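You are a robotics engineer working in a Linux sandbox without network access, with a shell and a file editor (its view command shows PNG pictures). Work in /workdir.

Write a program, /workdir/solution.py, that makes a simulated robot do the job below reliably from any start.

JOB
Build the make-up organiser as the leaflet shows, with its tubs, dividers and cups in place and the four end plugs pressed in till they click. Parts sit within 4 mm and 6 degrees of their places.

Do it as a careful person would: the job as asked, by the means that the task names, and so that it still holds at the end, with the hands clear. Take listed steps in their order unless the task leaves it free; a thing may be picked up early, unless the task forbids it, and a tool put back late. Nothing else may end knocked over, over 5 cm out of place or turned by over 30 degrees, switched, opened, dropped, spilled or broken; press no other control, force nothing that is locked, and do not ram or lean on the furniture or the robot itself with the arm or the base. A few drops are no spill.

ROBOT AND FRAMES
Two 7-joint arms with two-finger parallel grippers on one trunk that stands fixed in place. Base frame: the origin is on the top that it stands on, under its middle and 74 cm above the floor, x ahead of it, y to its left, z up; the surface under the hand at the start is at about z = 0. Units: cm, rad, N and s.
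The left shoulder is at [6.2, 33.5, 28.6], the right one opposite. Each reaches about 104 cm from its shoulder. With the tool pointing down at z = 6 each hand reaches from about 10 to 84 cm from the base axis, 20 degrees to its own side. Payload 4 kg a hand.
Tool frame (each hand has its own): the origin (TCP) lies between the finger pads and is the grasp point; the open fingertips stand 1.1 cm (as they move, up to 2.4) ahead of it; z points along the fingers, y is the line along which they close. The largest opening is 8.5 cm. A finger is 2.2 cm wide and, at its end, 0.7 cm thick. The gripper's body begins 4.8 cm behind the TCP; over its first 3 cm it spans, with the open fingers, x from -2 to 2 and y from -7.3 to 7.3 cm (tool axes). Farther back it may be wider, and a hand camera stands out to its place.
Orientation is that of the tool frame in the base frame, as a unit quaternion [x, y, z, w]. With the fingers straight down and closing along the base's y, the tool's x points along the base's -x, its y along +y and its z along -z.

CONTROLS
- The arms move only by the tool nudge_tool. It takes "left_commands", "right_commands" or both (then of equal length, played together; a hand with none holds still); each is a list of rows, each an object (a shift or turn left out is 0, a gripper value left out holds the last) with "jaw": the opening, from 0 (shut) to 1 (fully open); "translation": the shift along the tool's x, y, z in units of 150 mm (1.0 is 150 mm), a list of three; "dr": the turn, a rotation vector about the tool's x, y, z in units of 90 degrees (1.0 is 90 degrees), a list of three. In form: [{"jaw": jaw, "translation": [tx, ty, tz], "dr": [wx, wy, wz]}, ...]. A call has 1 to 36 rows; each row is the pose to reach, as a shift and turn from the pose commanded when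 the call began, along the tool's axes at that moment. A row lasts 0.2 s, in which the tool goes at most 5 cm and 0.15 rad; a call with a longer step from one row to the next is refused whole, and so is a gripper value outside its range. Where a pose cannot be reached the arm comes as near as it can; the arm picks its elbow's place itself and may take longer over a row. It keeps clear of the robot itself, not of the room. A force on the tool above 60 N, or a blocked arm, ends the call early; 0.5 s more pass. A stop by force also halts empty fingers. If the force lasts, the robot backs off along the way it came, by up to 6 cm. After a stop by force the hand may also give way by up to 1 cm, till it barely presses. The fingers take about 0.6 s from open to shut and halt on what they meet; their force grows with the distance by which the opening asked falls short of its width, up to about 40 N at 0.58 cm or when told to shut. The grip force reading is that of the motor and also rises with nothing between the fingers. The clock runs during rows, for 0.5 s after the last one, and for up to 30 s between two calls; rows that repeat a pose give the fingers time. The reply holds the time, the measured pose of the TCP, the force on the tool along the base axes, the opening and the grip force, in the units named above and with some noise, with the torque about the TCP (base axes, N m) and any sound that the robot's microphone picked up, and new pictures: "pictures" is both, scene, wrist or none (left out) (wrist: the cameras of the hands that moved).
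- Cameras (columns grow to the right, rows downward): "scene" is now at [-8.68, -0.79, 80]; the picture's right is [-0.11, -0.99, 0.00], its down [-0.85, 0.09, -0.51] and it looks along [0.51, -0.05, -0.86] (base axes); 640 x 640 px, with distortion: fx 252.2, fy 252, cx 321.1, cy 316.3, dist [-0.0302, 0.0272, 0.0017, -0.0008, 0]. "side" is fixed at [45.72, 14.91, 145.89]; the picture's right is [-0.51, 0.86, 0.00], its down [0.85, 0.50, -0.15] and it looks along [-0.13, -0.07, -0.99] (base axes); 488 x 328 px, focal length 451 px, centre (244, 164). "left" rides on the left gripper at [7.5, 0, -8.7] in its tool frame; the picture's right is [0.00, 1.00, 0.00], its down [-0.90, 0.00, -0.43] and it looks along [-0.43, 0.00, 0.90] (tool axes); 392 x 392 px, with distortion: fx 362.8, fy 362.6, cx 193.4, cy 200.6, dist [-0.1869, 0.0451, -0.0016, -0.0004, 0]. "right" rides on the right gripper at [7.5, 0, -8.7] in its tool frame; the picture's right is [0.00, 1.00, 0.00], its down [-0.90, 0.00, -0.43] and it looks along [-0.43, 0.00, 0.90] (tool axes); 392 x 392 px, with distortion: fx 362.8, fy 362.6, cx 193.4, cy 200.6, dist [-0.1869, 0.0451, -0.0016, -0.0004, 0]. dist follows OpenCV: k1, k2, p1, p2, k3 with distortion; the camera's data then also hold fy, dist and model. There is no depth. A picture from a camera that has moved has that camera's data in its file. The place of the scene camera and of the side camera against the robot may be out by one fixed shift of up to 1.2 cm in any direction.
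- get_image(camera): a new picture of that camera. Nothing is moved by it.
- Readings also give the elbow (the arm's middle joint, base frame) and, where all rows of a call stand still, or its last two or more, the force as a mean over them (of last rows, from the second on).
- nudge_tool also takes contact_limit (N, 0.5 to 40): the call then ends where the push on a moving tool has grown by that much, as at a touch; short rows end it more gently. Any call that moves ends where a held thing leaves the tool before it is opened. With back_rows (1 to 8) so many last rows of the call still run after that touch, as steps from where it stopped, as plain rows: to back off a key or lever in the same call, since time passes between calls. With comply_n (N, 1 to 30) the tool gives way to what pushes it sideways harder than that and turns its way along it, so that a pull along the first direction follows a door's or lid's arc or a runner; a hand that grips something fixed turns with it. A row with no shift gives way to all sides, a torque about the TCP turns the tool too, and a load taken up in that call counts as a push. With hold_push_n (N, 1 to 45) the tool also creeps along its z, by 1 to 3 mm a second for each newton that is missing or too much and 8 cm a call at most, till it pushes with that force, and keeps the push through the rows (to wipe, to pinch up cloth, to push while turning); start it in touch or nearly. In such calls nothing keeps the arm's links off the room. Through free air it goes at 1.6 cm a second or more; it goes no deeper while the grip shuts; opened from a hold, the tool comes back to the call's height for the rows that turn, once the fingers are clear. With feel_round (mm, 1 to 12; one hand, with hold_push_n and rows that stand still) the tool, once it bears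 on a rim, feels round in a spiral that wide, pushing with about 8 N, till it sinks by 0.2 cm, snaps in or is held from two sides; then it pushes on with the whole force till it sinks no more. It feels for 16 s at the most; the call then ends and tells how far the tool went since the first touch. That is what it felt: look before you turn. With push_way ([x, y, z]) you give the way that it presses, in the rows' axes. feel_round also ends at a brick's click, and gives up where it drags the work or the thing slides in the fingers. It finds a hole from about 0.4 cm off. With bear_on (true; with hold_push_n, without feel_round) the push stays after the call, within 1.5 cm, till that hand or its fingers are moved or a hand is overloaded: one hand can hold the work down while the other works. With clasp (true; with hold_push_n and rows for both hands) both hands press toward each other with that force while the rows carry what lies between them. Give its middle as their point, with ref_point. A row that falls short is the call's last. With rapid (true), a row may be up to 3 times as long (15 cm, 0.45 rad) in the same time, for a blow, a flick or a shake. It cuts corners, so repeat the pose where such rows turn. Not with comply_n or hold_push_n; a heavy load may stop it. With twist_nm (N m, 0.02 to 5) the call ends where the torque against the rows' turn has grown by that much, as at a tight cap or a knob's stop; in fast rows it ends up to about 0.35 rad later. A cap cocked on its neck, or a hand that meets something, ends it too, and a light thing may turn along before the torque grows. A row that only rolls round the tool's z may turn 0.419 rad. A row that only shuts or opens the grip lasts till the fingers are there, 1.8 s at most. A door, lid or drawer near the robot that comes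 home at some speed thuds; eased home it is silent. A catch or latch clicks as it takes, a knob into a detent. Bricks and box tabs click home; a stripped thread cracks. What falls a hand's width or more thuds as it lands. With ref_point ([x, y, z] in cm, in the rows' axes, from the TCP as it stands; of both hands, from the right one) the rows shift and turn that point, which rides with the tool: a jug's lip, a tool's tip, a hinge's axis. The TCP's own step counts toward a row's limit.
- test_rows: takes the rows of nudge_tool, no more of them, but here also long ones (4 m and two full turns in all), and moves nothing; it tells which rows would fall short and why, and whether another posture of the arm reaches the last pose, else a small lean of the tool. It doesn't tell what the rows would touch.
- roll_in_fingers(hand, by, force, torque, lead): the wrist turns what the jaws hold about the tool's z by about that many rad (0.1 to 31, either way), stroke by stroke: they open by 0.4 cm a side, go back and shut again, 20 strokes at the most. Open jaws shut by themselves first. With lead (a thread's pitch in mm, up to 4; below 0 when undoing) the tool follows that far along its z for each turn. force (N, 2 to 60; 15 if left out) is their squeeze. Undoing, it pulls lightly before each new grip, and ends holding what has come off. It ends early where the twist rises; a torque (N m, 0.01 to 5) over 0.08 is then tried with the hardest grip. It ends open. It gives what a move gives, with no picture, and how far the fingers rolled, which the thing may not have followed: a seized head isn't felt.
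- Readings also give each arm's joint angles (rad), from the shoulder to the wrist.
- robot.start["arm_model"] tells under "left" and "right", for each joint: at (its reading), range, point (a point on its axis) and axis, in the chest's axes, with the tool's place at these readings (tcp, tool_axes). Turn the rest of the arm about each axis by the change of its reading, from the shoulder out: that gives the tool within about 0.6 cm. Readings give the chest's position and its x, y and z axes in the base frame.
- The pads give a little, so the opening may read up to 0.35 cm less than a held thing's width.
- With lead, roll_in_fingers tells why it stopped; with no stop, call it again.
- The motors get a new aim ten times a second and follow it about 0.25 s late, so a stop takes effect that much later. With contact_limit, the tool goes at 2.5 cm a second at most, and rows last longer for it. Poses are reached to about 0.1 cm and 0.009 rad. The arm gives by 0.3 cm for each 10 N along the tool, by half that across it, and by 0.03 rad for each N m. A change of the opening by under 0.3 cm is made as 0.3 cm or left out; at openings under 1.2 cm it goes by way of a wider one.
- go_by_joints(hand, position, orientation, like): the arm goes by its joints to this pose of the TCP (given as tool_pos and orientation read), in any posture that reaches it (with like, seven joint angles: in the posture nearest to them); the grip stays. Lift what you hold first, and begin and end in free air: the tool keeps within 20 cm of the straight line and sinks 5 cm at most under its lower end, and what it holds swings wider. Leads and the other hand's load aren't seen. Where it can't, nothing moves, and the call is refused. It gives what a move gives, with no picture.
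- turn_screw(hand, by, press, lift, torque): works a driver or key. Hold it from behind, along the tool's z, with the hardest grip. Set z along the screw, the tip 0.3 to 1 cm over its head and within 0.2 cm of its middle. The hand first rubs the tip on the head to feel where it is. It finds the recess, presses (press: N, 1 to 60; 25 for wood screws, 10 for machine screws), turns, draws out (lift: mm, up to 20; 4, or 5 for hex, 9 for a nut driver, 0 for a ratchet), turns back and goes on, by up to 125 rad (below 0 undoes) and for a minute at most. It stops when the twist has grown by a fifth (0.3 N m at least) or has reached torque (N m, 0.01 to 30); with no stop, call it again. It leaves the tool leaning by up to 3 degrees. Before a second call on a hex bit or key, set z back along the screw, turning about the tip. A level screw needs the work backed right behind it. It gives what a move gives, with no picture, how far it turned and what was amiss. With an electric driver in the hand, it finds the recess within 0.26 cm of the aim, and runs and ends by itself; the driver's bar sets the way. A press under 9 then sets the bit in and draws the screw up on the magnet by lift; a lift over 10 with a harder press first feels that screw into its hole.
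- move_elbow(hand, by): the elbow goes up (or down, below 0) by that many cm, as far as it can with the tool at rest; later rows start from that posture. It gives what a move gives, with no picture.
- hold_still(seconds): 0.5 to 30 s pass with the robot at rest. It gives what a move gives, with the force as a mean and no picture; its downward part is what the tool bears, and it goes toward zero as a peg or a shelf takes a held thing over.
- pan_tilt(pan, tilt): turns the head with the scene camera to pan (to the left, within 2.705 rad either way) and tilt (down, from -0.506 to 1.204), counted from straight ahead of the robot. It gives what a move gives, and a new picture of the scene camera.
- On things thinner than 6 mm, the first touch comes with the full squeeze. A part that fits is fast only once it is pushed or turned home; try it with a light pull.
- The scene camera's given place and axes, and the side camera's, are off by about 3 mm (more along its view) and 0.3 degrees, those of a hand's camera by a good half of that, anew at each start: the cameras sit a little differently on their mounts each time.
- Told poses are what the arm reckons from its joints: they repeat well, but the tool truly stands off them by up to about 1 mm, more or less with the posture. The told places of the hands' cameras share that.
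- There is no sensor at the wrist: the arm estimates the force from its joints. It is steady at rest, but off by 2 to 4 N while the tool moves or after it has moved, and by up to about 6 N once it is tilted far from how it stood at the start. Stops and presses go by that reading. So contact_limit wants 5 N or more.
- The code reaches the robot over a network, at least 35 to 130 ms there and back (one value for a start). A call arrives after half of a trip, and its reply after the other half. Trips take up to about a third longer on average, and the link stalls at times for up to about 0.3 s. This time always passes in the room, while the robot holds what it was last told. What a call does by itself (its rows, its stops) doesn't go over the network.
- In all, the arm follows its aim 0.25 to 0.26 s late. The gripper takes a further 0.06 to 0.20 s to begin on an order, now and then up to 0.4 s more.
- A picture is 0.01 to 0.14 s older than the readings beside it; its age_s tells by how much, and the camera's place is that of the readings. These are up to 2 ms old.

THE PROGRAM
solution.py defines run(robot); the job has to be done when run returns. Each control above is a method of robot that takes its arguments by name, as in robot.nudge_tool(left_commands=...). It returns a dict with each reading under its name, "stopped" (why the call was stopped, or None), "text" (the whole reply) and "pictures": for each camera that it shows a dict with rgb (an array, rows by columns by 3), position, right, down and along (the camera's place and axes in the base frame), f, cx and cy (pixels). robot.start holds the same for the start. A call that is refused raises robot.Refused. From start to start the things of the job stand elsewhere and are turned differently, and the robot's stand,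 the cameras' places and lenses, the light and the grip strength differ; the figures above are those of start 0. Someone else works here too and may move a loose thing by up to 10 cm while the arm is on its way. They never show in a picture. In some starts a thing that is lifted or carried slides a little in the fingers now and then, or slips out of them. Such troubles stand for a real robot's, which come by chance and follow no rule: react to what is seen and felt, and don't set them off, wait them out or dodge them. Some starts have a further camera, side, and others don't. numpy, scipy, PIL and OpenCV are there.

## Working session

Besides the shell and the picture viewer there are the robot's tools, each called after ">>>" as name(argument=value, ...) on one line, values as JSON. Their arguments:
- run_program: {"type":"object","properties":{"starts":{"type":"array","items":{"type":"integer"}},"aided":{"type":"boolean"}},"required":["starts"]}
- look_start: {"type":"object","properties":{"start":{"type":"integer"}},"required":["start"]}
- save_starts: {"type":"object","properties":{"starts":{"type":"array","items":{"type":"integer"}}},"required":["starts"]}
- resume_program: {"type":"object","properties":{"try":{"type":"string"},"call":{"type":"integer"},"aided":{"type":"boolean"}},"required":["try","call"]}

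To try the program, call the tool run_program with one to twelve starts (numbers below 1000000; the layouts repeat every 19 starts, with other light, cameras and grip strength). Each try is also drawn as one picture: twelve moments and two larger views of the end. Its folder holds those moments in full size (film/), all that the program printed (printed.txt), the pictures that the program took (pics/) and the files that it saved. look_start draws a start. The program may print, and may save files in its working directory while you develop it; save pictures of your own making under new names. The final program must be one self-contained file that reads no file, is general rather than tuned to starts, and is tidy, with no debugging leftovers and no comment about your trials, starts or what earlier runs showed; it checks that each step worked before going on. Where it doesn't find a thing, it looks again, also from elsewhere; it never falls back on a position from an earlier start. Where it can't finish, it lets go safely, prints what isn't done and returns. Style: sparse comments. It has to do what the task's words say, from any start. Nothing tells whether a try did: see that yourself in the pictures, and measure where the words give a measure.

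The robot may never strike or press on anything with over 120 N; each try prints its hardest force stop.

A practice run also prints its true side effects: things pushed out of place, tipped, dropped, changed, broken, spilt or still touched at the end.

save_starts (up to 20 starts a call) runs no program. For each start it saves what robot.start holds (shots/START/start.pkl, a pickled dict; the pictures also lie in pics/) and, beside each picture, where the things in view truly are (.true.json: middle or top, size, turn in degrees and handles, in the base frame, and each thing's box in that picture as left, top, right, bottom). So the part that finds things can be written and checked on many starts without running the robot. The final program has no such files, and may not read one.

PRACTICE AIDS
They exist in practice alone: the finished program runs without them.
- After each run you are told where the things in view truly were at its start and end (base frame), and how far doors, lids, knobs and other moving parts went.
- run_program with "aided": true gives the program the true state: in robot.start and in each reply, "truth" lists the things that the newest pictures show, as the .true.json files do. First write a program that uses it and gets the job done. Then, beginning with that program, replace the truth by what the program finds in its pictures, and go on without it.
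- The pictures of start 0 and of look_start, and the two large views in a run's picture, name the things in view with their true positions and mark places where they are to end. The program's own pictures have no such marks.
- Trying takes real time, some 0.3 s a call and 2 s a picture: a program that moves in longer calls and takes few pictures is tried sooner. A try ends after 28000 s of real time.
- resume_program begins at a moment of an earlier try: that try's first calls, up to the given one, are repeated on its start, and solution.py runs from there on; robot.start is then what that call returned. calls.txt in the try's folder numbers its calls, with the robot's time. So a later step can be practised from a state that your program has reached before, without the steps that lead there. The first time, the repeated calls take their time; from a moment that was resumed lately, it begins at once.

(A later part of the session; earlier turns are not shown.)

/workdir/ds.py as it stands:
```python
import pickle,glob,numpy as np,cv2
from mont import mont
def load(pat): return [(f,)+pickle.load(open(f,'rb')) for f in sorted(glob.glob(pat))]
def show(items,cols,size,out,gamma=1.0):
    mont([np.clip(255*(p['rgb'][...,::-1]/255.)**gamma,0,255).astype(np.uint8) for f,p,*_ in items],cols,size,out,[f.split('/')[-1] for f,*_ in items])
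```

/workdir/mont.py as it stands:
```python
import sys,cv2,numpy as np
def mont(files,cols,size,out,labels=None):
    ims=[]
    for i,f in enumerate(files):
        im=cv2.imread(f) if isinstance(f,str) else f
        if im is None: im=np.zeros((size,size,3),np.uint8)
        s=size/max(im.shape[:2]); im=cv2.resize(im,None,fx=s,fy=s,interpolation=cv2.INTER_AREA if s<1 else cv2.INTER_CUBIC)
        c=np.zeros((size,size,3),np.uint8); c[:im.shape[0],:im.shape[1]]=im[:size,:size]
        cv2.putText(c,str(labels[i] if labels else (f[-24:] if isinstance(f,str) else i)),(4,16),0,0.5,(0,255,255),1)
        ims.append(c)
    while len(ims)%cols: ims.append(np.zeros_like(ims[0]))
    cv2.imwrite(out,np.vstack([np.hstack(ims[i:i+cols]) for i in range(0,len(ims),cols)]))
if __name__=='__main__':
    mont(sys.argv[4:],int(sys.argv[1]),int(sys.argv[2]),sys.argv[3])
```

>>> run_program(starts=[0], aided=true)

```text
start 0: the program ran to its end; ended at 82 s after 53 calls; force stops 0; side effects: none; picture: runs/005_start0/film.png
truly, at the start (base frame, cm): rack base middle [31.6, -8.3, 1.3], turned 10.0 degrees; grooved shelf middle [51.6, 29.5, 2.0], turned -8.0 degrees; ringed shelf middle [45.4, -40.7, 2.2], turned -94.0 degrees; rack post middle [27.5, 22.1, 4.8], turned -90.0 degrees; rack post middle [27.5, 26.9, 4.8], turned -90.0 degrees; rack post middle [33.1, 22.2, 4.8], turned -90.0 degrees; rack post middle [33.1, 27.0, 4.8], turned -90.0 degrees; little tub middle [30.2, 33.6, 2.5], turned -90.0 degrees; brush cup middle [47.9, 10.3, 3.5], turned -90.0 degrees; shelf divider middle [30.3, 16.4, 2.6], turned -90.0 degrees; rack post middle [27.3, -35.2, 4.8], turned -93.0 degrees; rack post middle [27.0, -40.0, 4.8], turned -93.0 degrees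; rack post middle [32.9, -35.5, 4.8], turned -93.0 degrees; rack post middle [32.6, -40.3, 4.8], turned -93.0 degrees; little tub middle [29.4, -46.8, 2.5], turned -94.0 degrees; brush cup middle [48.3, -24.5, 3.5], turned -94.0 degrees
truly, at the end (base frame, cm): rack base middle [31.6, -8.3, 1.3], turned 10.0 degrees; grooved shelf middle [51.6, 29.5, 2.0], turned -8.0 degrees; ringed shelf middle [45.4, -40.7, 2.2], turned -94.0 degrees; rack post middle [27.5, 22.1, 4.8], turned -90.0 degrees; rack post middle [27.5, 26.9, 4.8], turned -90.0 degrees; rack post middle [33.1, 22.2, 4.8], turned -90.0 degrees; rack post middle [33.1, 27.0, 4.8], turned -90.0 degrees; little tub middle [30.2, 33.6, 2.5], turned -90.0 degrees; brush cup middle [47.9, 10.3, 3.5], turned -90.0 degrees; shelf divider middle [30.3, 16.4, 2.6], turned -90.0 degrees; rack post middle [27.3, -35.2, 4.8], turned -93.0 degrees; rack post middle [27.0, -40.0, 4.8], turned -93.0 degrees; rack post middle [32.9, -35.5, 4.8], turned -93.0 degrees; rack post middle [32.6, -40.3, 4.8], turned -93.0 degrees; little tub middle [29.4, -46.8, 2.5], turned -94.0 degrees; brush cup middle [48.3, -24.5, 3.5], turned -94.0 degrees
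{'name': 'rack post', 'centre': [33.1, 27.0, 4.8], 'size': [1.6, 1.6, 8.5], 'yaw': -90.0, 'tilt': 0, 'foot_top_z': [0.5, 9.0]}, {'name': 'little tub', 'centre': [30.2, 33.6, 2.5], 'size': [7.2, 9.0, 4.0], 'yaw': -90.0, 'tilt': 0, 'foot_top_z': [0.5, 4.5]}, {'name': 'brush cup', 'centre': [47.9, 10.3, 3.5], 'size': [5.0, 5.0, 6.0], 'yaw': -90.0, 'tilt': 0, 'foot_top_z': [0.5, 6.5]}, {'name': 'shelf divider', 'centre': [30.3, 16.4, 2.6], 'size': [0.4, 12.1, 4.2], 'yaw': -90.0, 'tilt': 0, 'foot_top_z': [0.5, 4.7]}, {'name': 'rack post', 'centre': [27.3, -35.2, 4.8], 'size': [1.6, 1.6, 8.5], 'yaw': -93.0, 'tilt': 0, 'foot_top_z': [0.5, 9.0]}, {'name': 'rack post', 'centre': [27.0, -40.0, 4.8], 'size': [1.6, 1.6, 8.5], 'yaw': -93.0, 'tilt': 0, 'foot_top_z': [0.5, 9.0]}, {'name': 'rack post', 'centre': [32.9, -35.5, 4.8], 'size': [1.6, 1.6, 8.5], 'yaw': -93.0, 'tilt': 0, 'foot_top_z': [0.5, 9.0]}, {'name': 'rack post', 'centre': [32.6, -40.3, 4.8], 'size': [1.6, 1.6, 8.5], 'yaw': -93.0, 'tilt': 0, 'foot_top_z': [0.5, 9.0]}, {'name': 'little tub', 'centre': [29.4, -46.8, 2.5], 'size': [7.2, 9.0, 4.0], 'yaw': -94.0, 'tilt': 0, 'foot_top_z': [0.5, 4.5]}, {'name': 'brush cup', 'centre': [48.3, -24.5, 3.5], 'size': [5.0, 5.0, 6.0], 'yaw': -94.0, 'tilt': 0, 'foot_top_z': [0.5, 6.5]}], 'pictures': {}}
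left go [38. 40. 35.] got [37.92 39.95 34.76] ang 0.16 F [1.8, 2.0, -0.6] gap 8.51 0.0 stop None t 64.3
right go [ 30. -47.  34.] got [ 29.91 -47.04  34.02] ang 0.38 F [2.3, 0.9, 0.7] gap 8.51 0.0 stop None t 65.7
[-0.695, 0.133, 0.182, 1.703, -0.3, 1.646, 2.478]
right go [ 48. -49.  34.] got [ 48.07 -48.94  33.92] ang 0.27 F [-0.3, 1.4, 2.8] gap 8.51 0.1 stop None t 68.5
[-0.581, 0.492, 0.042, 1.194, -0.372, 1.712, 2.189]
right go [ 46. -29.  34.] got [ 46.02 -29.    34.06] ang 0.38 F [1.2, -0.5, 0.7] gap 8.51 0.1 stop None t 71.4
[-0.295, 0.253, -0.082, 1.553, -0.414, 1.443, 1.862]
right go [ 42. -11.  34.] got [ 42.   -10.9   34.01] ang 0.15 F [0.3, -0.9, -0.2] gap 8.51 0.0 stop None t 74.2
[0.03, 0.173, -0.251, 1.663, -0.405, 1.215, 1.419]
right go [ 28. -11.  34.] got [ 28.01 -11.    33.97] ang 0.17 F [2.2, 0.9, 0.7] gap 8.51 0.0 stop None t 76.7
[0.04, -0.157, -0.278, 1.983, -0.492, 1.208, 1.407]
right go [ 30. -29.  34.] got [ 29.95 -29.07  34.14] ang 0.25 F [0.4, 2.2, 1.0] gap 8.51 0.0 stop None t 79.3
[-0.164, -0.122, 0.175, 1.953, -0.387, 1.466, 1.977]
right go [ 38. -40.  35.] got [ 37.95 -40.02  34.96] ang 0.15 F [-0.5, 2.1, 0.9] gap 8.51 0.0 stop None t 81.8
```

```bash
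cd /workdir; cut -c1-600 runs/005_start0/printed.txt; python3 -c "
from ds import *
d=load('runs/005_start0/x*.pkl'); show(d,4,392,'v/a.png')"
```

```text
left go [42.    2.82 37.  ] got [41.98  2.81 37.05] ang 0.11 F [1.1, 1.1, -2.5] gap 8.51 0.0 stop None t 1.4
right go [ 42.   -38.31  37.  ] got [ 42.   -38.3   37.03] ang 0.28 F [0.6, 1.2, 0.4] gap 8.51 0.1 stop None t 2.5
[-0.56  0.17  0.    1.62 -0.37  1.59  2.17] [-0.538, 0.166, 0.033, 1.63, -0.372, 1.587, 2.178] [38.   39.98 34.97] 6.0 None
[-0.56  0.17  0.    1.62 -0.37  1.59  2.17] [-0.506, 0.171, 0.068, 1.625, -0.374, 1.595, 2.182] [ 38.04 -40.    34.99] 20.6 None
left go [30. 47. 34.] got [29.96 47.03 34.04] ang 0.29 F [1.8, -0.4, 0.3] gap 8.51 0.1 stop None t 22.1
[-0.721, 0.14, 0.147, 1.695, -0.293, 1.653, 2.471]
left go [48. 49. 34.] got [48.03 49.01 33.91] ang 0.17 F [0.8, 1.1, -0.5] gap 8.51 0.1 stop None t 24.9
[-0.569, 0.49, 0.073, 1.201, -0.387, 1.712, 2.201]
left go [46. 29. 34.] got [45.97 29.07 34.01] ang 0.44 F [3.0, 0.0, 0.0] gap 8.51 0.1 stop None t 28.0
[-0.267, 0.255, -0.054, 1.548, -0.412, 1.452, 1.854]
left go [42. 11. 34.] got [41.91 10.93 34.  ] ang 0.24 F [0.7, 0.2, -0.9] gap 8.51 0.1 stop None t 30.8
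[0.052, 0.169, -0.225, 1.665, -0.408, 1.218, 1.429]
left go [28. 11. 34.] got [27.98 11.02 33.95] ang 0.24 F [1.3, -0.7, -1.0] gap 8.51 0.0 stop None t 33.4
[0.068, -0.155, -0.257, 1.981, -0.485, 1.206, 1.403]
left go [30. 29. 34.] got [29.93 29.1  33.98] ang 0.26 F [0.8, -1.7, -1.0] gap 8.51 0.1 stop None t 36.0
[-0.141, -0.122, 0.199, 1.958, -0.389, 1.463, 1.979]
left go [35. 10. 15.] got [35.08  9.97 15.07] ang 0.30 F [0.7, 1.8, -1.7] gap 8.51 0.2 stop None t 39.7
left go [35.25  9.74 16.28] got [35.25  9.71 16.2 ] ang 0.34 F [2.5, 0.5, -1.9] gap 8.51 0.0 stop None t 41.4
left go [35.25  9.74 16.28] got [35.24  9.74 16.31] ang 0.27 F [1.7, 0.6, -1.3] gap 8.51 0.0 stop None t 42.4
left go [35.25  9.74 16.28] got [35.25  9.74 16.31] ang 0.27 F [1.5, 0.7, -1.3] gap 8.51 0.0 stop None t 43.3
left go [35.25  9.74 16.28] got [35.24  9.73 16.31] ang 0.61 F [1.7, 0.8, -1.4] gap 8.51 0.1 stop None t 44.3
left go [35.25  9.74 15.78] got [35.27  9.7  15.72] ang 0.48 F [1.1, 0.3, -1.2] gap 8.51 0.1 stop None t 45.2
left go [35.25  9.74 15.28] got [35.27  9.7  15.3 ] ang 0.34 F [0.4, -0.2, 0.0] gap 8.51 0.0 stop None t 46.2
left go [35.25  9.74 13.28] got [35.2   9.77 13.24] ang 0.31 F [0.7, 0.7, -0.8] gap 8.51 0.2 stop None t 47.1
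left go [33.93 10.72 17.61] got [33.97 10.69 17.68] ang 0.13 F [0.5, 0.3, -2.2] gap 8.51 0.0 stop None t 48.3
left go [33.93 10.72 17.61] got [33.85 10.7  17.54] ang 0.29 F [0.8, 0.7, -2.2] gap 8.51 0.2 stop None t 49.2
left go [33.93 10.72 17.61] got [33.99 10.78 17.68] ang 0.35 F [0.2, 1.0, -1.0] gap 8.51 0.0 stop None t 50.2
left go [33.93 10.72 17.61] got [33.87 10.69 17.59] ang 0.38 F [1.3, 2.2, -0.6] gap 8.51 0.0 stop None t 51.1
left go [33.93 10.72 17.11] got [33.97 10.76 17.13] ang 0.29 F [0.8, 3.2, 0.0] gap 8.51 0.1 stop None t 52.1
left go [33.93 10.72 16.61] got [33.91 10.69 16.56] ang 0.26 F [1.2, 2.1, 0.5] gap 8.51 0.0 stop None t 53.0
left go [33.93 10.72 14.61] got [33.94 10.75 14.63] ang 0.21 F [0.4, 0.4, -0.6] gap 8.51 0.0 stop None t 54.0
left go [33.59  7.47 13.75] got [33.59  7.42 13.74] ang 0.29 F [1.9, 0.8, -2.3] gap 8.51 0.0 stop None t 55.1
left go [33.59  7.47 13.75] got [33.6   7.54 13.76] ang 0.48 F [1.1, 0.7, -2.4] gap 8.51 0.1 stop None t 56.0
left go [33.59  7.47 13.75] got [33.59  7.43 13.73] ang 0.43 F [0.7, 0.6, -1.7] gap 8.51 0.1 stop None t 57.0
left go [33.59  7.47 13.75] got [33.6   7.43 13.72] ang 0.18 F [0.6, 0.7, -1.8] gap 8.51 0.0 stop None t 58.0
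left go [33.59  7.47 13.25] got [33.64  7.53 13.29] ang 0.18 F [0.4, 1.9, -0.2] gap 8.51 0.2 stop None t 58.9
left go [33.59  7.47 12.75] got [33.53  7.46 12.78] ang 0.58 F [0.2, 1.1, -1.2] gap 8.51 0.0 stop None t 59.9
left go [33.59  7.47 10.75] got [33.61  7.5  10.75] ang 0.18 F [-0.2, 0.0, -1.3] gap 8.51 0.1 stop None t 60.8
{'stopped': None, 'text': 'left hand would fall short: row 2 (row 2: joint 6, 7 at its end (1 is at the shoulder); short by 0.1 cm and 1.03 rad; another posture of the arm reaches the last pose)', 'left hand would fall short': 'row 2 (row 2: joint 6, 7 at its end (1 is at the shoulder); short by 0.1 cm and 1.03 rad; another posture of the arm reaches the last pose)', 'truth': [{'name': 'rack base', 'centre': [31.6, -8.3, 1.3], 'size': [22.0, 13.1, 2.6], 'yaw': 10.0, 'tilt': 0, 'foot_top_z': [0.0, 2.6]}, {'name': 'grooved shelf', 'centre': [51.6, 29.5, 2.0], 'size': [22.0, 13.1, 3.4], 'yaw': -8
left go [38. 40. 35.] got [37.92 39.95 34.76] ang 0.16 F [1.8, 2.0, -0.6] gap 8.51 0.0 stop None t 64.3
right go [ 30. -47.  34.] got [ 29.91 -47.04  34.02] ang 0.38 F [2.3, 0.9, 0.7] gap 8.51 0.0 stop None t 65.7
[-0.695, 0.133, 0.182, 1.703, -0.3, 1.646, 2.478]
right go [ 48. -49.  34.] got [ 48.07 -48.94  33.92] ang 0.27 F [-0.3, 1.4, 2.8] gap 8.51 0.1 stop None t 68.5
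[-0.581, 0.492, 0.042, 1.194, -0.372, 1.712, 2.189]
right go [ 46. -29.  34.] got [ 46.02 -29.    34.06] ang 0.38 F [1.2, -0.5, 0.7] gap 8.51 0.1 stop None t 71.4
[-0.295, 0.253, -0.082, 1.553, -0.414, 1.443, 1.862]
right go [ 42. -11.  34.] got [ 42.   -10.9   34.01] ang 0.15 F [0.3, -0.9, -0.2] gap 8.51 0.0 stop None t 74.2
[0.03, 0.173, -0.251, 1.663, -0.405, 1.215, 1.419]
right go [ 28. -11.  34.] got [ 28.01 -11.    33.97] ang 0.17 F [2.2, 0.9, 0.7] gap 8.51 0.0 stop None t 76.7
[0.04, -0.157, -0.278, 1.983, -0.492, 1.208, 1.407]
right go [ 30. -29.  34.] got [ 29.95 -29.07  34.14] ang 0.25 F [0.4, 2.2, 1.0] gap 8.51 0.0 stop None t 79.3
[-0.164, -0.122, 0.175, 1.953, -0.387, 1.466, 1.977]
right go [ 38. -40.  35.] got [ 37.95 -40.02  34.96] ang 0.15 F [-0.5, 2.1, 0.9] gap 8.51 0.0 stop None t 81.8
```

View /workdir/v/a.png

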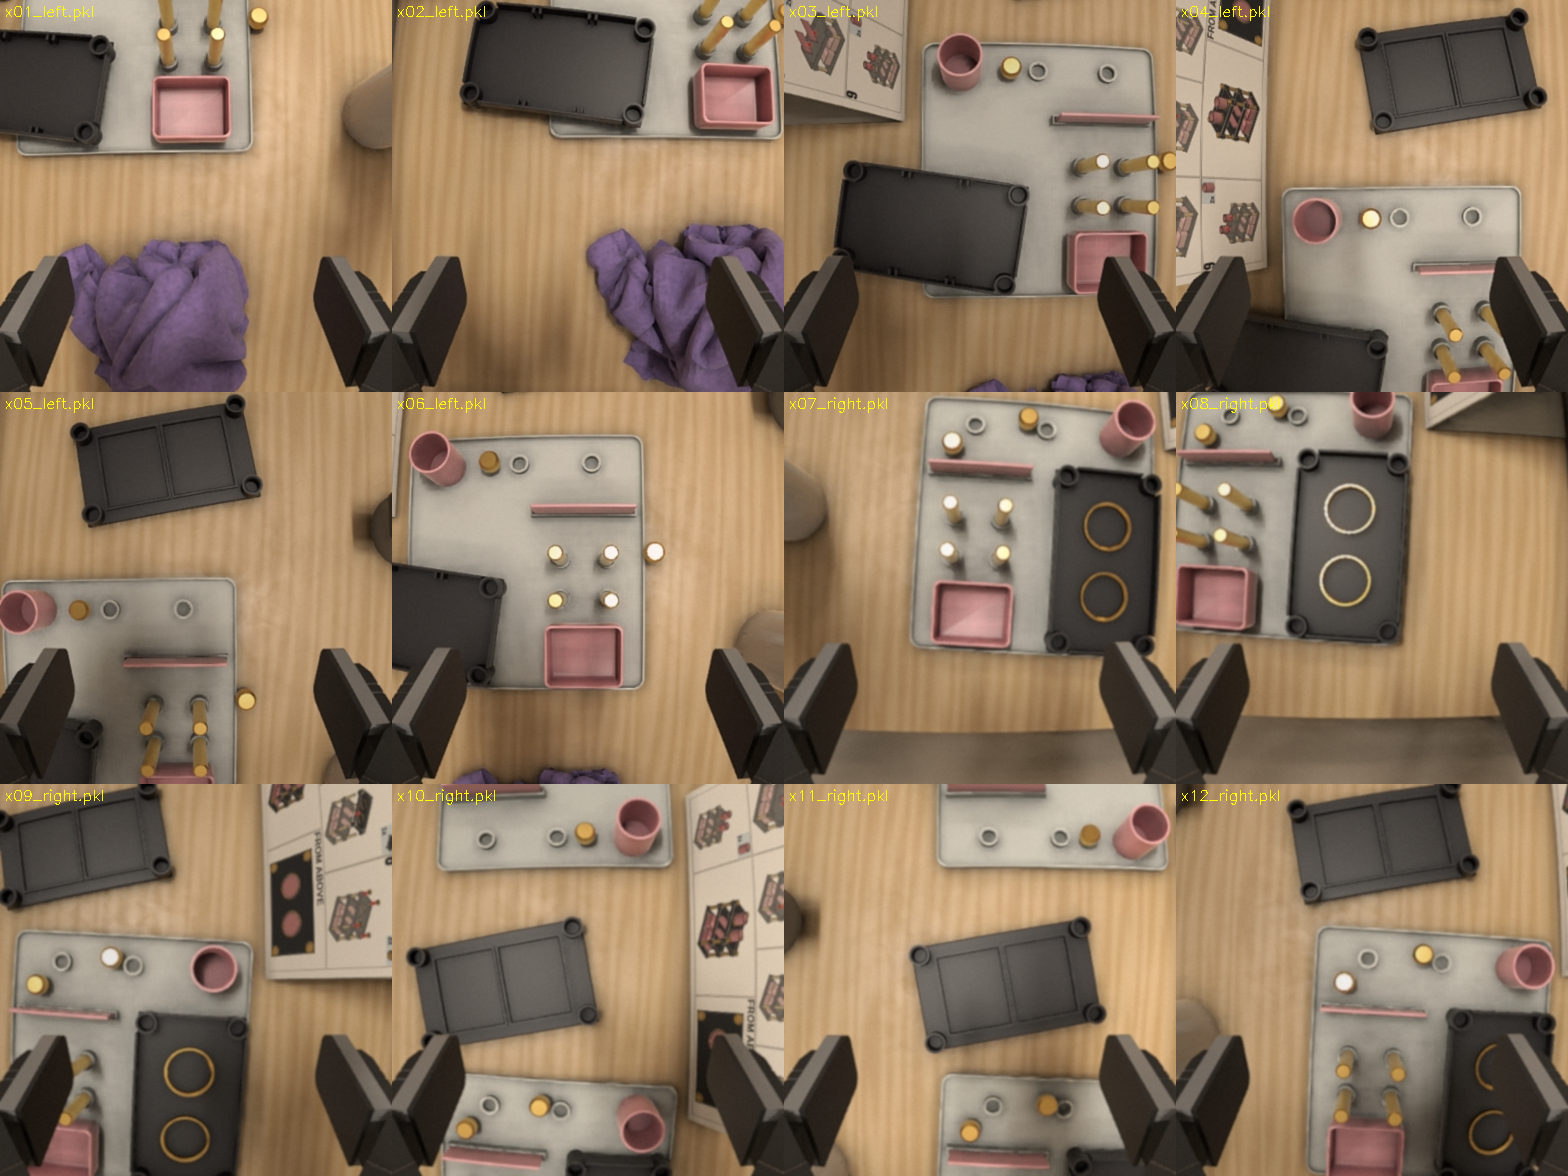

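```bash
cd /workdir; ls; cat solution.py; echo ------; cat rs.py
```

```text
ds.py
exlib.py
g1.pkl
g1.py
g2.py
g3.py
g4.py
mont.py
pics
rs.py
runs
shots
solution.py
start0
v
import numpy as np, cv2, pickle, time
from scipy.spatial.transform import Rotation as Rot
np.set_printoptions(precision=2,suppress=True,linewidth=200)
def down(yaw=0.0,pitch=0.0):
    R=np.array([[-1.,0,0],[0,1,0],[0,0,-1]])
    return Rot.from_euler('z',yaw,degrees=True).as_matrix()@Rot.from_euler('y',-pitch,degrees=True).as_matrix()@R
class Ex:
    def __init__(s,robot):
        s.r=robot; s.last=robot.start; s.n=0
    def pose(s,h):
        return np.array(s.last[h+'_tool_pos']),Rot.from_quat(s.last[h+'_orientation']).as_matrix()
    def go(s,h,p=None,R=None,jaw=None,step=4.0,hold=0,**kw):
        p0,R0=s.pose(h)
        p=p0 if p is None else np.array(p,float); R=R0 if R is None else R
        d=R0.T@(p-p0); w=Rot.from_matrix(R0.T@R).as_rotvec()
        n=max(1,int(np.ceil(max(np.linalg.norm(d)/step,np.linalg.norm(w)/0.14))))
        rows=[]
        for i in list(range(1,n+1))+[n]*hold:
            r={'translation':list(d*i/n/15),'dr':list(w*i/n/(np.pi/2))}
            if jaw is not None: r['jaw']=jaw
            rows.append(r)
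        s.last=s.r.nudge_tool(**{h+'_commands':rows},**kw)
        q,Q=s.pose(h)
        print(h,'go',p,'got',q,'ang %.2f'%np.degrees(Rot.from_matrix(Q.T@R).magnitude()),'F',s.last[h+'_ft_force'],'gap',s.last[h+'_finger_gap'],s.last[h+'_finger_force'],'stop',s.last['stopped'],'t',s.last['t'])
        return s.last
    def snap(s,h,name):
        s.last=s.r.nudge_tool(**{h+'_commands':[{},{}]},pictures='wrist')
        s.n+=1
        pickle.dump((s.last['pictures'][h],{k:v for k,v in s.last.items() if k!='pictures'},h),open(f'x{s.n:02d}_{name}.pkl','wb'))
    def pic(s,c,name=None):
        r=s.r.get_image(camera=c); p=r['pictures'][c]
        s.n+=1
        pickle.dump((p,s.last if False else {k:v for k,v in s.last.items() if k!='pictures'},r.get('truth')),open(f'x{s.n:02d}_{name or c}.pkl','wb'))
        return r
    def cam_to(s,h,target,dist,yaw=0,pitch=0):
        R=down(yaw,pitch); a=R@np.array([-.431,0,.902])
        c=np.array(target)-a*dist
        return s.go(h,c-R@np.array([7.5,0,-8.7]),R)
def rv(w): return Rot.from_rotvec(w).as_matrix()
def ik(p,R,side):
    M=np.diag([1,side,1]); p=M@p; R=M@R@M
    d=p-30.95*R[:,2]-[6,33,28.58]; D=np.linalg.norm(d); a,b=42.08,31.43
    az=np.arctan2(d[1],d[0]); q4=np.pi-np.arccos((a*a+b*b-D*D)/(2*a*b)); q2=np.arctan2(np.hypot(*d[:2]),d[2])-np.arccos((a*a+D*D-b*b)/(2*a*D))
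    W=(rv([0,0,az])@rv([0,q2+q4,0])).T@R@rv([0,0,np.pi])
    q5,q6,q7=Rot.from_matrix(W).as_euler('ZYZ')
    return [-az,q2,0.,q4,q5,q6,q7]
def run(robot):
    e=Ex(robot)
    for h,s in(('left',1),('right',-1)):
        p,R=e.pose(h); e.go(h,[min(p[0],42),p[1],37])
    for h,s in(('left',1),('right',-1)):
        p=np.array([38,s*40.,35]); R=down(s*90,-25); q=ik(p,R,s)
        e.last=robot.go_by_joints(hand=h,position=list(p),orientation=list(Rot.from_matrix(R).as_quat()),like=[float(x) for x in q])
        print(np.array(q),e.last[h+'_joint angles'],e.pose(h)[0],e.last['t'],e.last['stopped'])
    for h,s in(('left',1),('right',-1)):
        for x,y in((30,44),(48,46),(46,26),(42,8),(28,8),(30,26)):
            e.go(h,[x,s*y+s*3,34],down(s*90,-25),hold=1); e.snap(h,h); print(e.last[h+'_joint angles'])
        if s==1:
            e.go(h,[35,10,15],down(90,0))
            rng=np.random.default_rng(0)
            for k in range(3):
                t=np.array([35,10,15])+rng.normal(size=3)*2; R=down(90+rng.normal()*10,0)
                for i in range(4): e.go(h,t,R,hold=1)
                e.go(h,t-[0,0,.5],R,hold=1); e.go(h,t-[0,0,1],R,hold=1);e.go(h,t-[0,0,3],R,hold=1)
            print(robot.test_rows(left_commands=[{'translation':[0,0,-1],'dr':[0,0,1]},{'translation':[0,0,-1],'dr':[0,0,2.9]}]))
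        e.go(h,[38,s*40,35])
------
# research tool: multi-view edge fit with free dimensions
import numpy as np, cv2, pickle, glob
from scipy.spatial.transform import Rotation as Rot
np.set_printoptions(precision=3,suppress=True,linewidth=200)
def rv(w): return Rot.from_rotvec(w).as_matrix()
def rz(a): return rv([0,0,a])
_s,_c=np.sin(np.radians(25.5)),np.cos(np.radians(25.5))
MR=np.array([[0,1,0],[-_c,0,-_s],[-_s,0,_c]]).T
MT=np.array([7.5,0,-8.73])
import os
GAM=float(os.environ.get('GAM',1))
class V:
    def __init__(s,p,d,h):
        s.p=p; s.h=h; s.d=d
        Rc=np.array([p['right'],p['down'],p['along']]).T
        s.Rt=Rot.from_matrix(Rc@MR.T).as_matrix(); s.pt=np.array(d[h+'_tool_pos']); s.gap=d[h+'_finger_gap']
        s.img=p['rgb'].astype(np.float32); s.lin=(s.img/255)**GAM; s.set(np.zeros(6))
    def set(s,m,off=0):
        s.R=s.Rt@rv(m[3:])@MR; s.c=s.pt+s.Rt@(MT+m[:3])+off
    def proj(s,P):
        q=(P-s.c)@s.R; x=q[...,0]/q[...,2]; y=q[...,1]/q[...,2]; k1,k2,p1,p2,k3=s.p['dist']; r2=x*x+y*y
        f=1+k1*r2+k2*r2*r2
        return np.stack([s.p['f']*(x*f+2*p1*x*y+p2*(r2+2*x*x))+s.p['cx'],s.p['fy']*(y*f+p1*(r2+2*y*y)+2*p2*x*y)+s.p['cy']],-1)
    def ray(s,uv):
        K=np.array([[s.p['f'],0,s.p['cx']],[0,s.p['fy'],s.p['cy']],[0,0,1]])
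        x=cv2.undistortPoints(np.array(uv,float).reshape(-1,1,2),K,np.array(s.p['dist'])).reshape(-1,2)
        return np.c_[x,np.ones(len(x))]@s.R.T
    def onz(s,uv,z):
        r=s.ray(uv); return s.c+r*((z-s.c[2])/r[:,2:])
def views(pat): return [V(*pickle.load(open(f,'rb'))) for f in sorted(glob.glob(pat))]
class S:
    def __init__(s): s.P=[];s.T=[];s.B=[];s.C=[];s.L=[]
    def line(s,a,b,n=8):
        a=np.array(a,float);b=np.array(b,float);t=(np.arange(n)+.5)/n
        s.P.append(a+t[:,None]*(b-a)); s.T.append(np.tile((b-a)/np.linalg.norm(b-a),(n,1)))
    def ring(s,x,y,r,z,n=24):
        a=np.arange(n)*2*np.pi/n
        s.P.append(np.c_[x+r*np.cos(a),y+r*np.sin(a),np.full(n,z)]); s.T.append(np.c_[-np.sin(a),np.cos(a),0*a])
    def rect(s,x0,x1,y0,y1,z,nx=8,ny=8,m=0):
        for y in(y0,y1): 
            if nx: s.line([x0+m,y,z],[x1-m,y,z],nx)
        for x in(x0,x1): 
            if ny: s.line([x,y0+m,z],[x,y1-m,z],ny)
    def box(s,x0,x1,y0,y1,z0,z1): s.B.append([min(x0,x1),min(y0,y1),z0,max(x0,x1),max(y0,y1),z1])
    def tube(s,x,y,ri,ro,z0,z1,limb=4):
        s.C.append([x,y,ri,ro,z0,z1])
        if limb: s.L.append([x,y,ro,z0,z1,limb])
    def edges(s,c):
        P=list(s.P);T=list(s.T)
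        for x,y,r,z0,z1,n in s.L:
            d=c[:2]-[x,y]; D=np.hypot(*d); a=np.arctan2(d[1],d[0]); b=np.arccos(min(r/D,1))
            z=z0+(np.arange(n)+.5)/n*(z1-z0)
            for g in(a+b,a-b):
                P.append(np.c_[np.full(n,x+r*np.cos(g)),np.full(n,y+r*np.sin(g)),z]);T.append(np.tile([0,0,1.],(n,1)))
        return np.vstack(P),np.vstack(T)
    def hidden(s,P,c,e=0.02):
        D=c-P; D=np.where(abs(D)<1e-9,1e-9,D); h=np.zeros(len(P),bool)
        if s.B:
            B=np.array(s.B); a=(B[None,:,:3]+e-P[:,None])/D[:,None]; b=(B[None,:,3:]-e-P[:,None])/D[:,None]
            t0=np.minimum(a,b).max(2);t1=np.maximum(a,b).min(2); h|=((t1>np.maximum(t0,0))&(t0<1)).any(1)
        if s.C:
            C=np.array(s.C); a=(C[:,4]+e-P[:,2:])/D[:,2:]; b=(C[:,5]-e-P[:,2:])/D[:,2:]
            t0=np.maximum(np.minimum(a,b),0);t1=np.minimum(np.maximum(a,b),1)
            o=P[:,None,:2]-C[None,:,:2]; d=D[:,None,:2]; tm=np.clip(-(o*d).sum(2)/(d*d).sum(2),t0,np.maximum(t0,t1))
            r=lambda t:np.linalg.norm(o+t[...,None]*d,axis=2)
            h|=((t1>t0)&(r(tm)<C[:,3]-e)&(np.maximum(r(t0),r(t1))>C[:,2]+e)).any(1)
        return h
def fingers(gap):
    s=S(); tip=2.4-1.3*(gap/8.5)**2.5
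    for g in(1,-1):
        s.box(-1.3,1.3,g*(gap/2-.15),g*(gap/2+1.6),-4,tip+.2); s.box(-2,2,g*(gap/2),g*8,-8,tip-3.3)
    return s
def match(v,uv,n,R,sig):
    k=np.arange(-R-1,R+1.01,.5); t=np.c_[-n[:,1],n[:,0]]; pr=0
    for o in(-1,0,1):
        q=(uv[:,None]+k[None,:,None]*n[:,None]+o*t[:,None]).astype(np.float32)
        pr=pr+cv2.remap(v.lin,q[...,0],q[...,1],cv2.INTER_CUBIC,borderMode=cv2.BORDER_REPLICATE)/3
    g=np.linalg.norm(pr[:,2:]-pr[:,:-2],axis=2); k=k[1:-1]; e=255*np.maximum(pr,0)**(1/GAM); ge=np.linalg.norm(e[:,2:]-e[:,:-2],axis=2)
    pk=(g[:,1:-1]>=g[:,:-2])&(g[:,1:-1]>g[:,2:])
    sc=np.where(pk,np.minimum(ge[:,1:-1],25)**.7*np.exp(-.5*(k[1:-1]/sig)**2),0); j=sc.argmax(1)+1; i=np.arange(len(uv))
    a,b,c=g[i,j-1],g[i,j],g[i,j+1]
    off=k[j]+.5*np.clip(.5*(a-c)/np.minimum(a-2*b+c,-1e-9),-1,1)
    return off,np.where(sc.max(1)>0,np.clip((ge[i,j]-2)/10,0,1),0)
def solve(vs,build,par,free,sig={},sched=(6,4,3,2,2,1.5,1.5,1.5,1.5),voff=0.04,out=None,fing=True,quiet=False):
    """par: dict of floats incl. x,y,z,yaw,tx,ty and mount m0..m5"""
    par=dict(par); p0=dict(par)
    for i in range(len(vs)):
        for a in range(3): par[f'o{i}_{a}']=p0[f'o{i}_{a}']=0.
    fr=list(free)+([f'o{i}_{a}' for i in range(len(vs)) for a in range(3)] if voff else [])
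    def setup(p,i):
        v=vs[i]; v.set(np.array([p.get(f'm{k}',0) for k in range(6)]),np.array([p[f'o{i}_{a}'] for a in range(3)]))
        if p.get('inhand'): return v.Rt,v.pt
        return rv([p.get('tx',0),p.get('ty',0),0])@rz(p.get('yaw',0)),np.array([p['x'],p['y'],p['z']])
    def pts(p,i,s):
        R,t=setup(p,i); c=R.T@(vs[i].c-t); P,T=s.edges(c); return P,T,c,R,t
    for R_ in sched:
        J=[];r=[];W=[];dbg=[]
        mk=(lambda p,i:build(p,vs[i])) if par.get('inhand') else None
        sh={k:build({**par,k:par[k]+1e-4}) for k in free} if not mk else None; s0=build(par) if not mk else None
        for i,v in enumerate(vs):
            s=mk(par,i) if mk else s0
            P,T,c,R,t=pts(par,i,s); Pw=P@R.T+t; uv=v.proj(Pw); d=v.proj(Pw+.01*T@R.T)-uv; L=np.linalg.norm(d,axis=1); n=np.c_[d[:,1],-d[:,0]]/L[:,None]
            ok=~s.hidden(P,c)&(uv>4).all(1)&(uv<387).all(1)&(L>.02)&(((Pw-v.c)@v.R)[:,2]>0.7*np.linalg.norm(Pw-v.c,axis=1))
            if fing: ok&=~fingers(v.gap).hidden((Pw-v.pt)@v.Rt,MT)
            if not ok.any(): dbg.append((uv[ok],n[ok],np.zeros(0),np.zeros(0)));continue
            off,w=match(v,uv[ok],n[ok],np.ceil(R_),R_*.6); Ji=np.zeros((ok.sum(),len(fr)))
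            for j,k in enumerate(fr):
                if k[0]=='o' and k[1].isdigit() and not k.startswith(f'o{i}_'): continue
                q={**par,k:par[k]+1e-4}
                P2,_,_,R2,t2=pts(q,i,mk(q,i) if mk else sh.get(k,s0)); Ji[:,j]=((v.proj(P2[ok]@R2.T+t2)-uv[ok])*n[ok]).sum(1)/1e-4
            J.append(Ji);r.append(off);W.append(w);dbg.append((uv[ok],n[ok],off,w)); setup(par,i)
        J=np.vstack(J);r=np.concatenate(r);W=np.concatenate(W)
        pr=np.array([1/(voff if k[0]=='o' and k[1].isdigit() else sig.get(k,1.))**2 for k in fr]); dp0=np.array([p0[k]-par[k] for k in fr]); dx=np.zeros(len(fr))
        for it in range(5):
            w=W/(1+((r-J@dx)/(R_*.3))**2)/.7**2; H=J.T@(J*w[:,None])+np.diag(pr); dx=np.linalg.solve(H,J.T@(w*r)+pr*dp0)
        for k,d in zip(fr,dx): par[k]+=d
    sd=np.sqrt(np.diag(np.linalg.inv(H)))
    if not quiet:
        print('n',len(r),'med|r| %.2f'%np.median(abs(r[W>.5])),' '.join('%s=%.3f(%.3f)'%(k,par[k],e) if k not in('m3','m4','m5','yaw','tx','ty') else '%s=%.2fd(%.2f)'%(k,np.degrees(par[k]),np.degrees(e)) for k,e in zip(free,sd)))
        if voff: print('offs',np.array([[par[f'o{i}_{a}'] for a in range(3)] for i in range(len(vs))]).T)
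    if out:
        from mont import mont
        ims=[]
        for v,(uv,n,off,w) in zip(vs,dbg):
            Z=4; im=cv2.resize((255*(v.img[...,::-1]/255)**.6).astype(np.uint8),None,fx=Z,fy=Z,interpolation=cv2.INTER_CUBIC)
            for a,b,o,ww in zip(uv,n,off,w):
                cv2.circle(im,tuple(np.round((a+.5)*Z-.5).astype(int)),2,(0,255,0) if abs(o)<.6 and ww>.1 else (0,0,255),-1)
            if len(uv):
                lo=np.maximum(uv.min(0)*Z-40,0).astype(int);hi=(uv.max(0)*Z+40).astype(int); im=im[lo[1]:hi[1],lo[0]:hi[0]]
            ims.append(im)
        mont(ims[:6],3 if len(ims)>4 else 2,640 if len(ims)>4 else 800,out)
    return {k:v for k,v in par.items() if not(k[0]=='o' and k[1].isdigit())}
```

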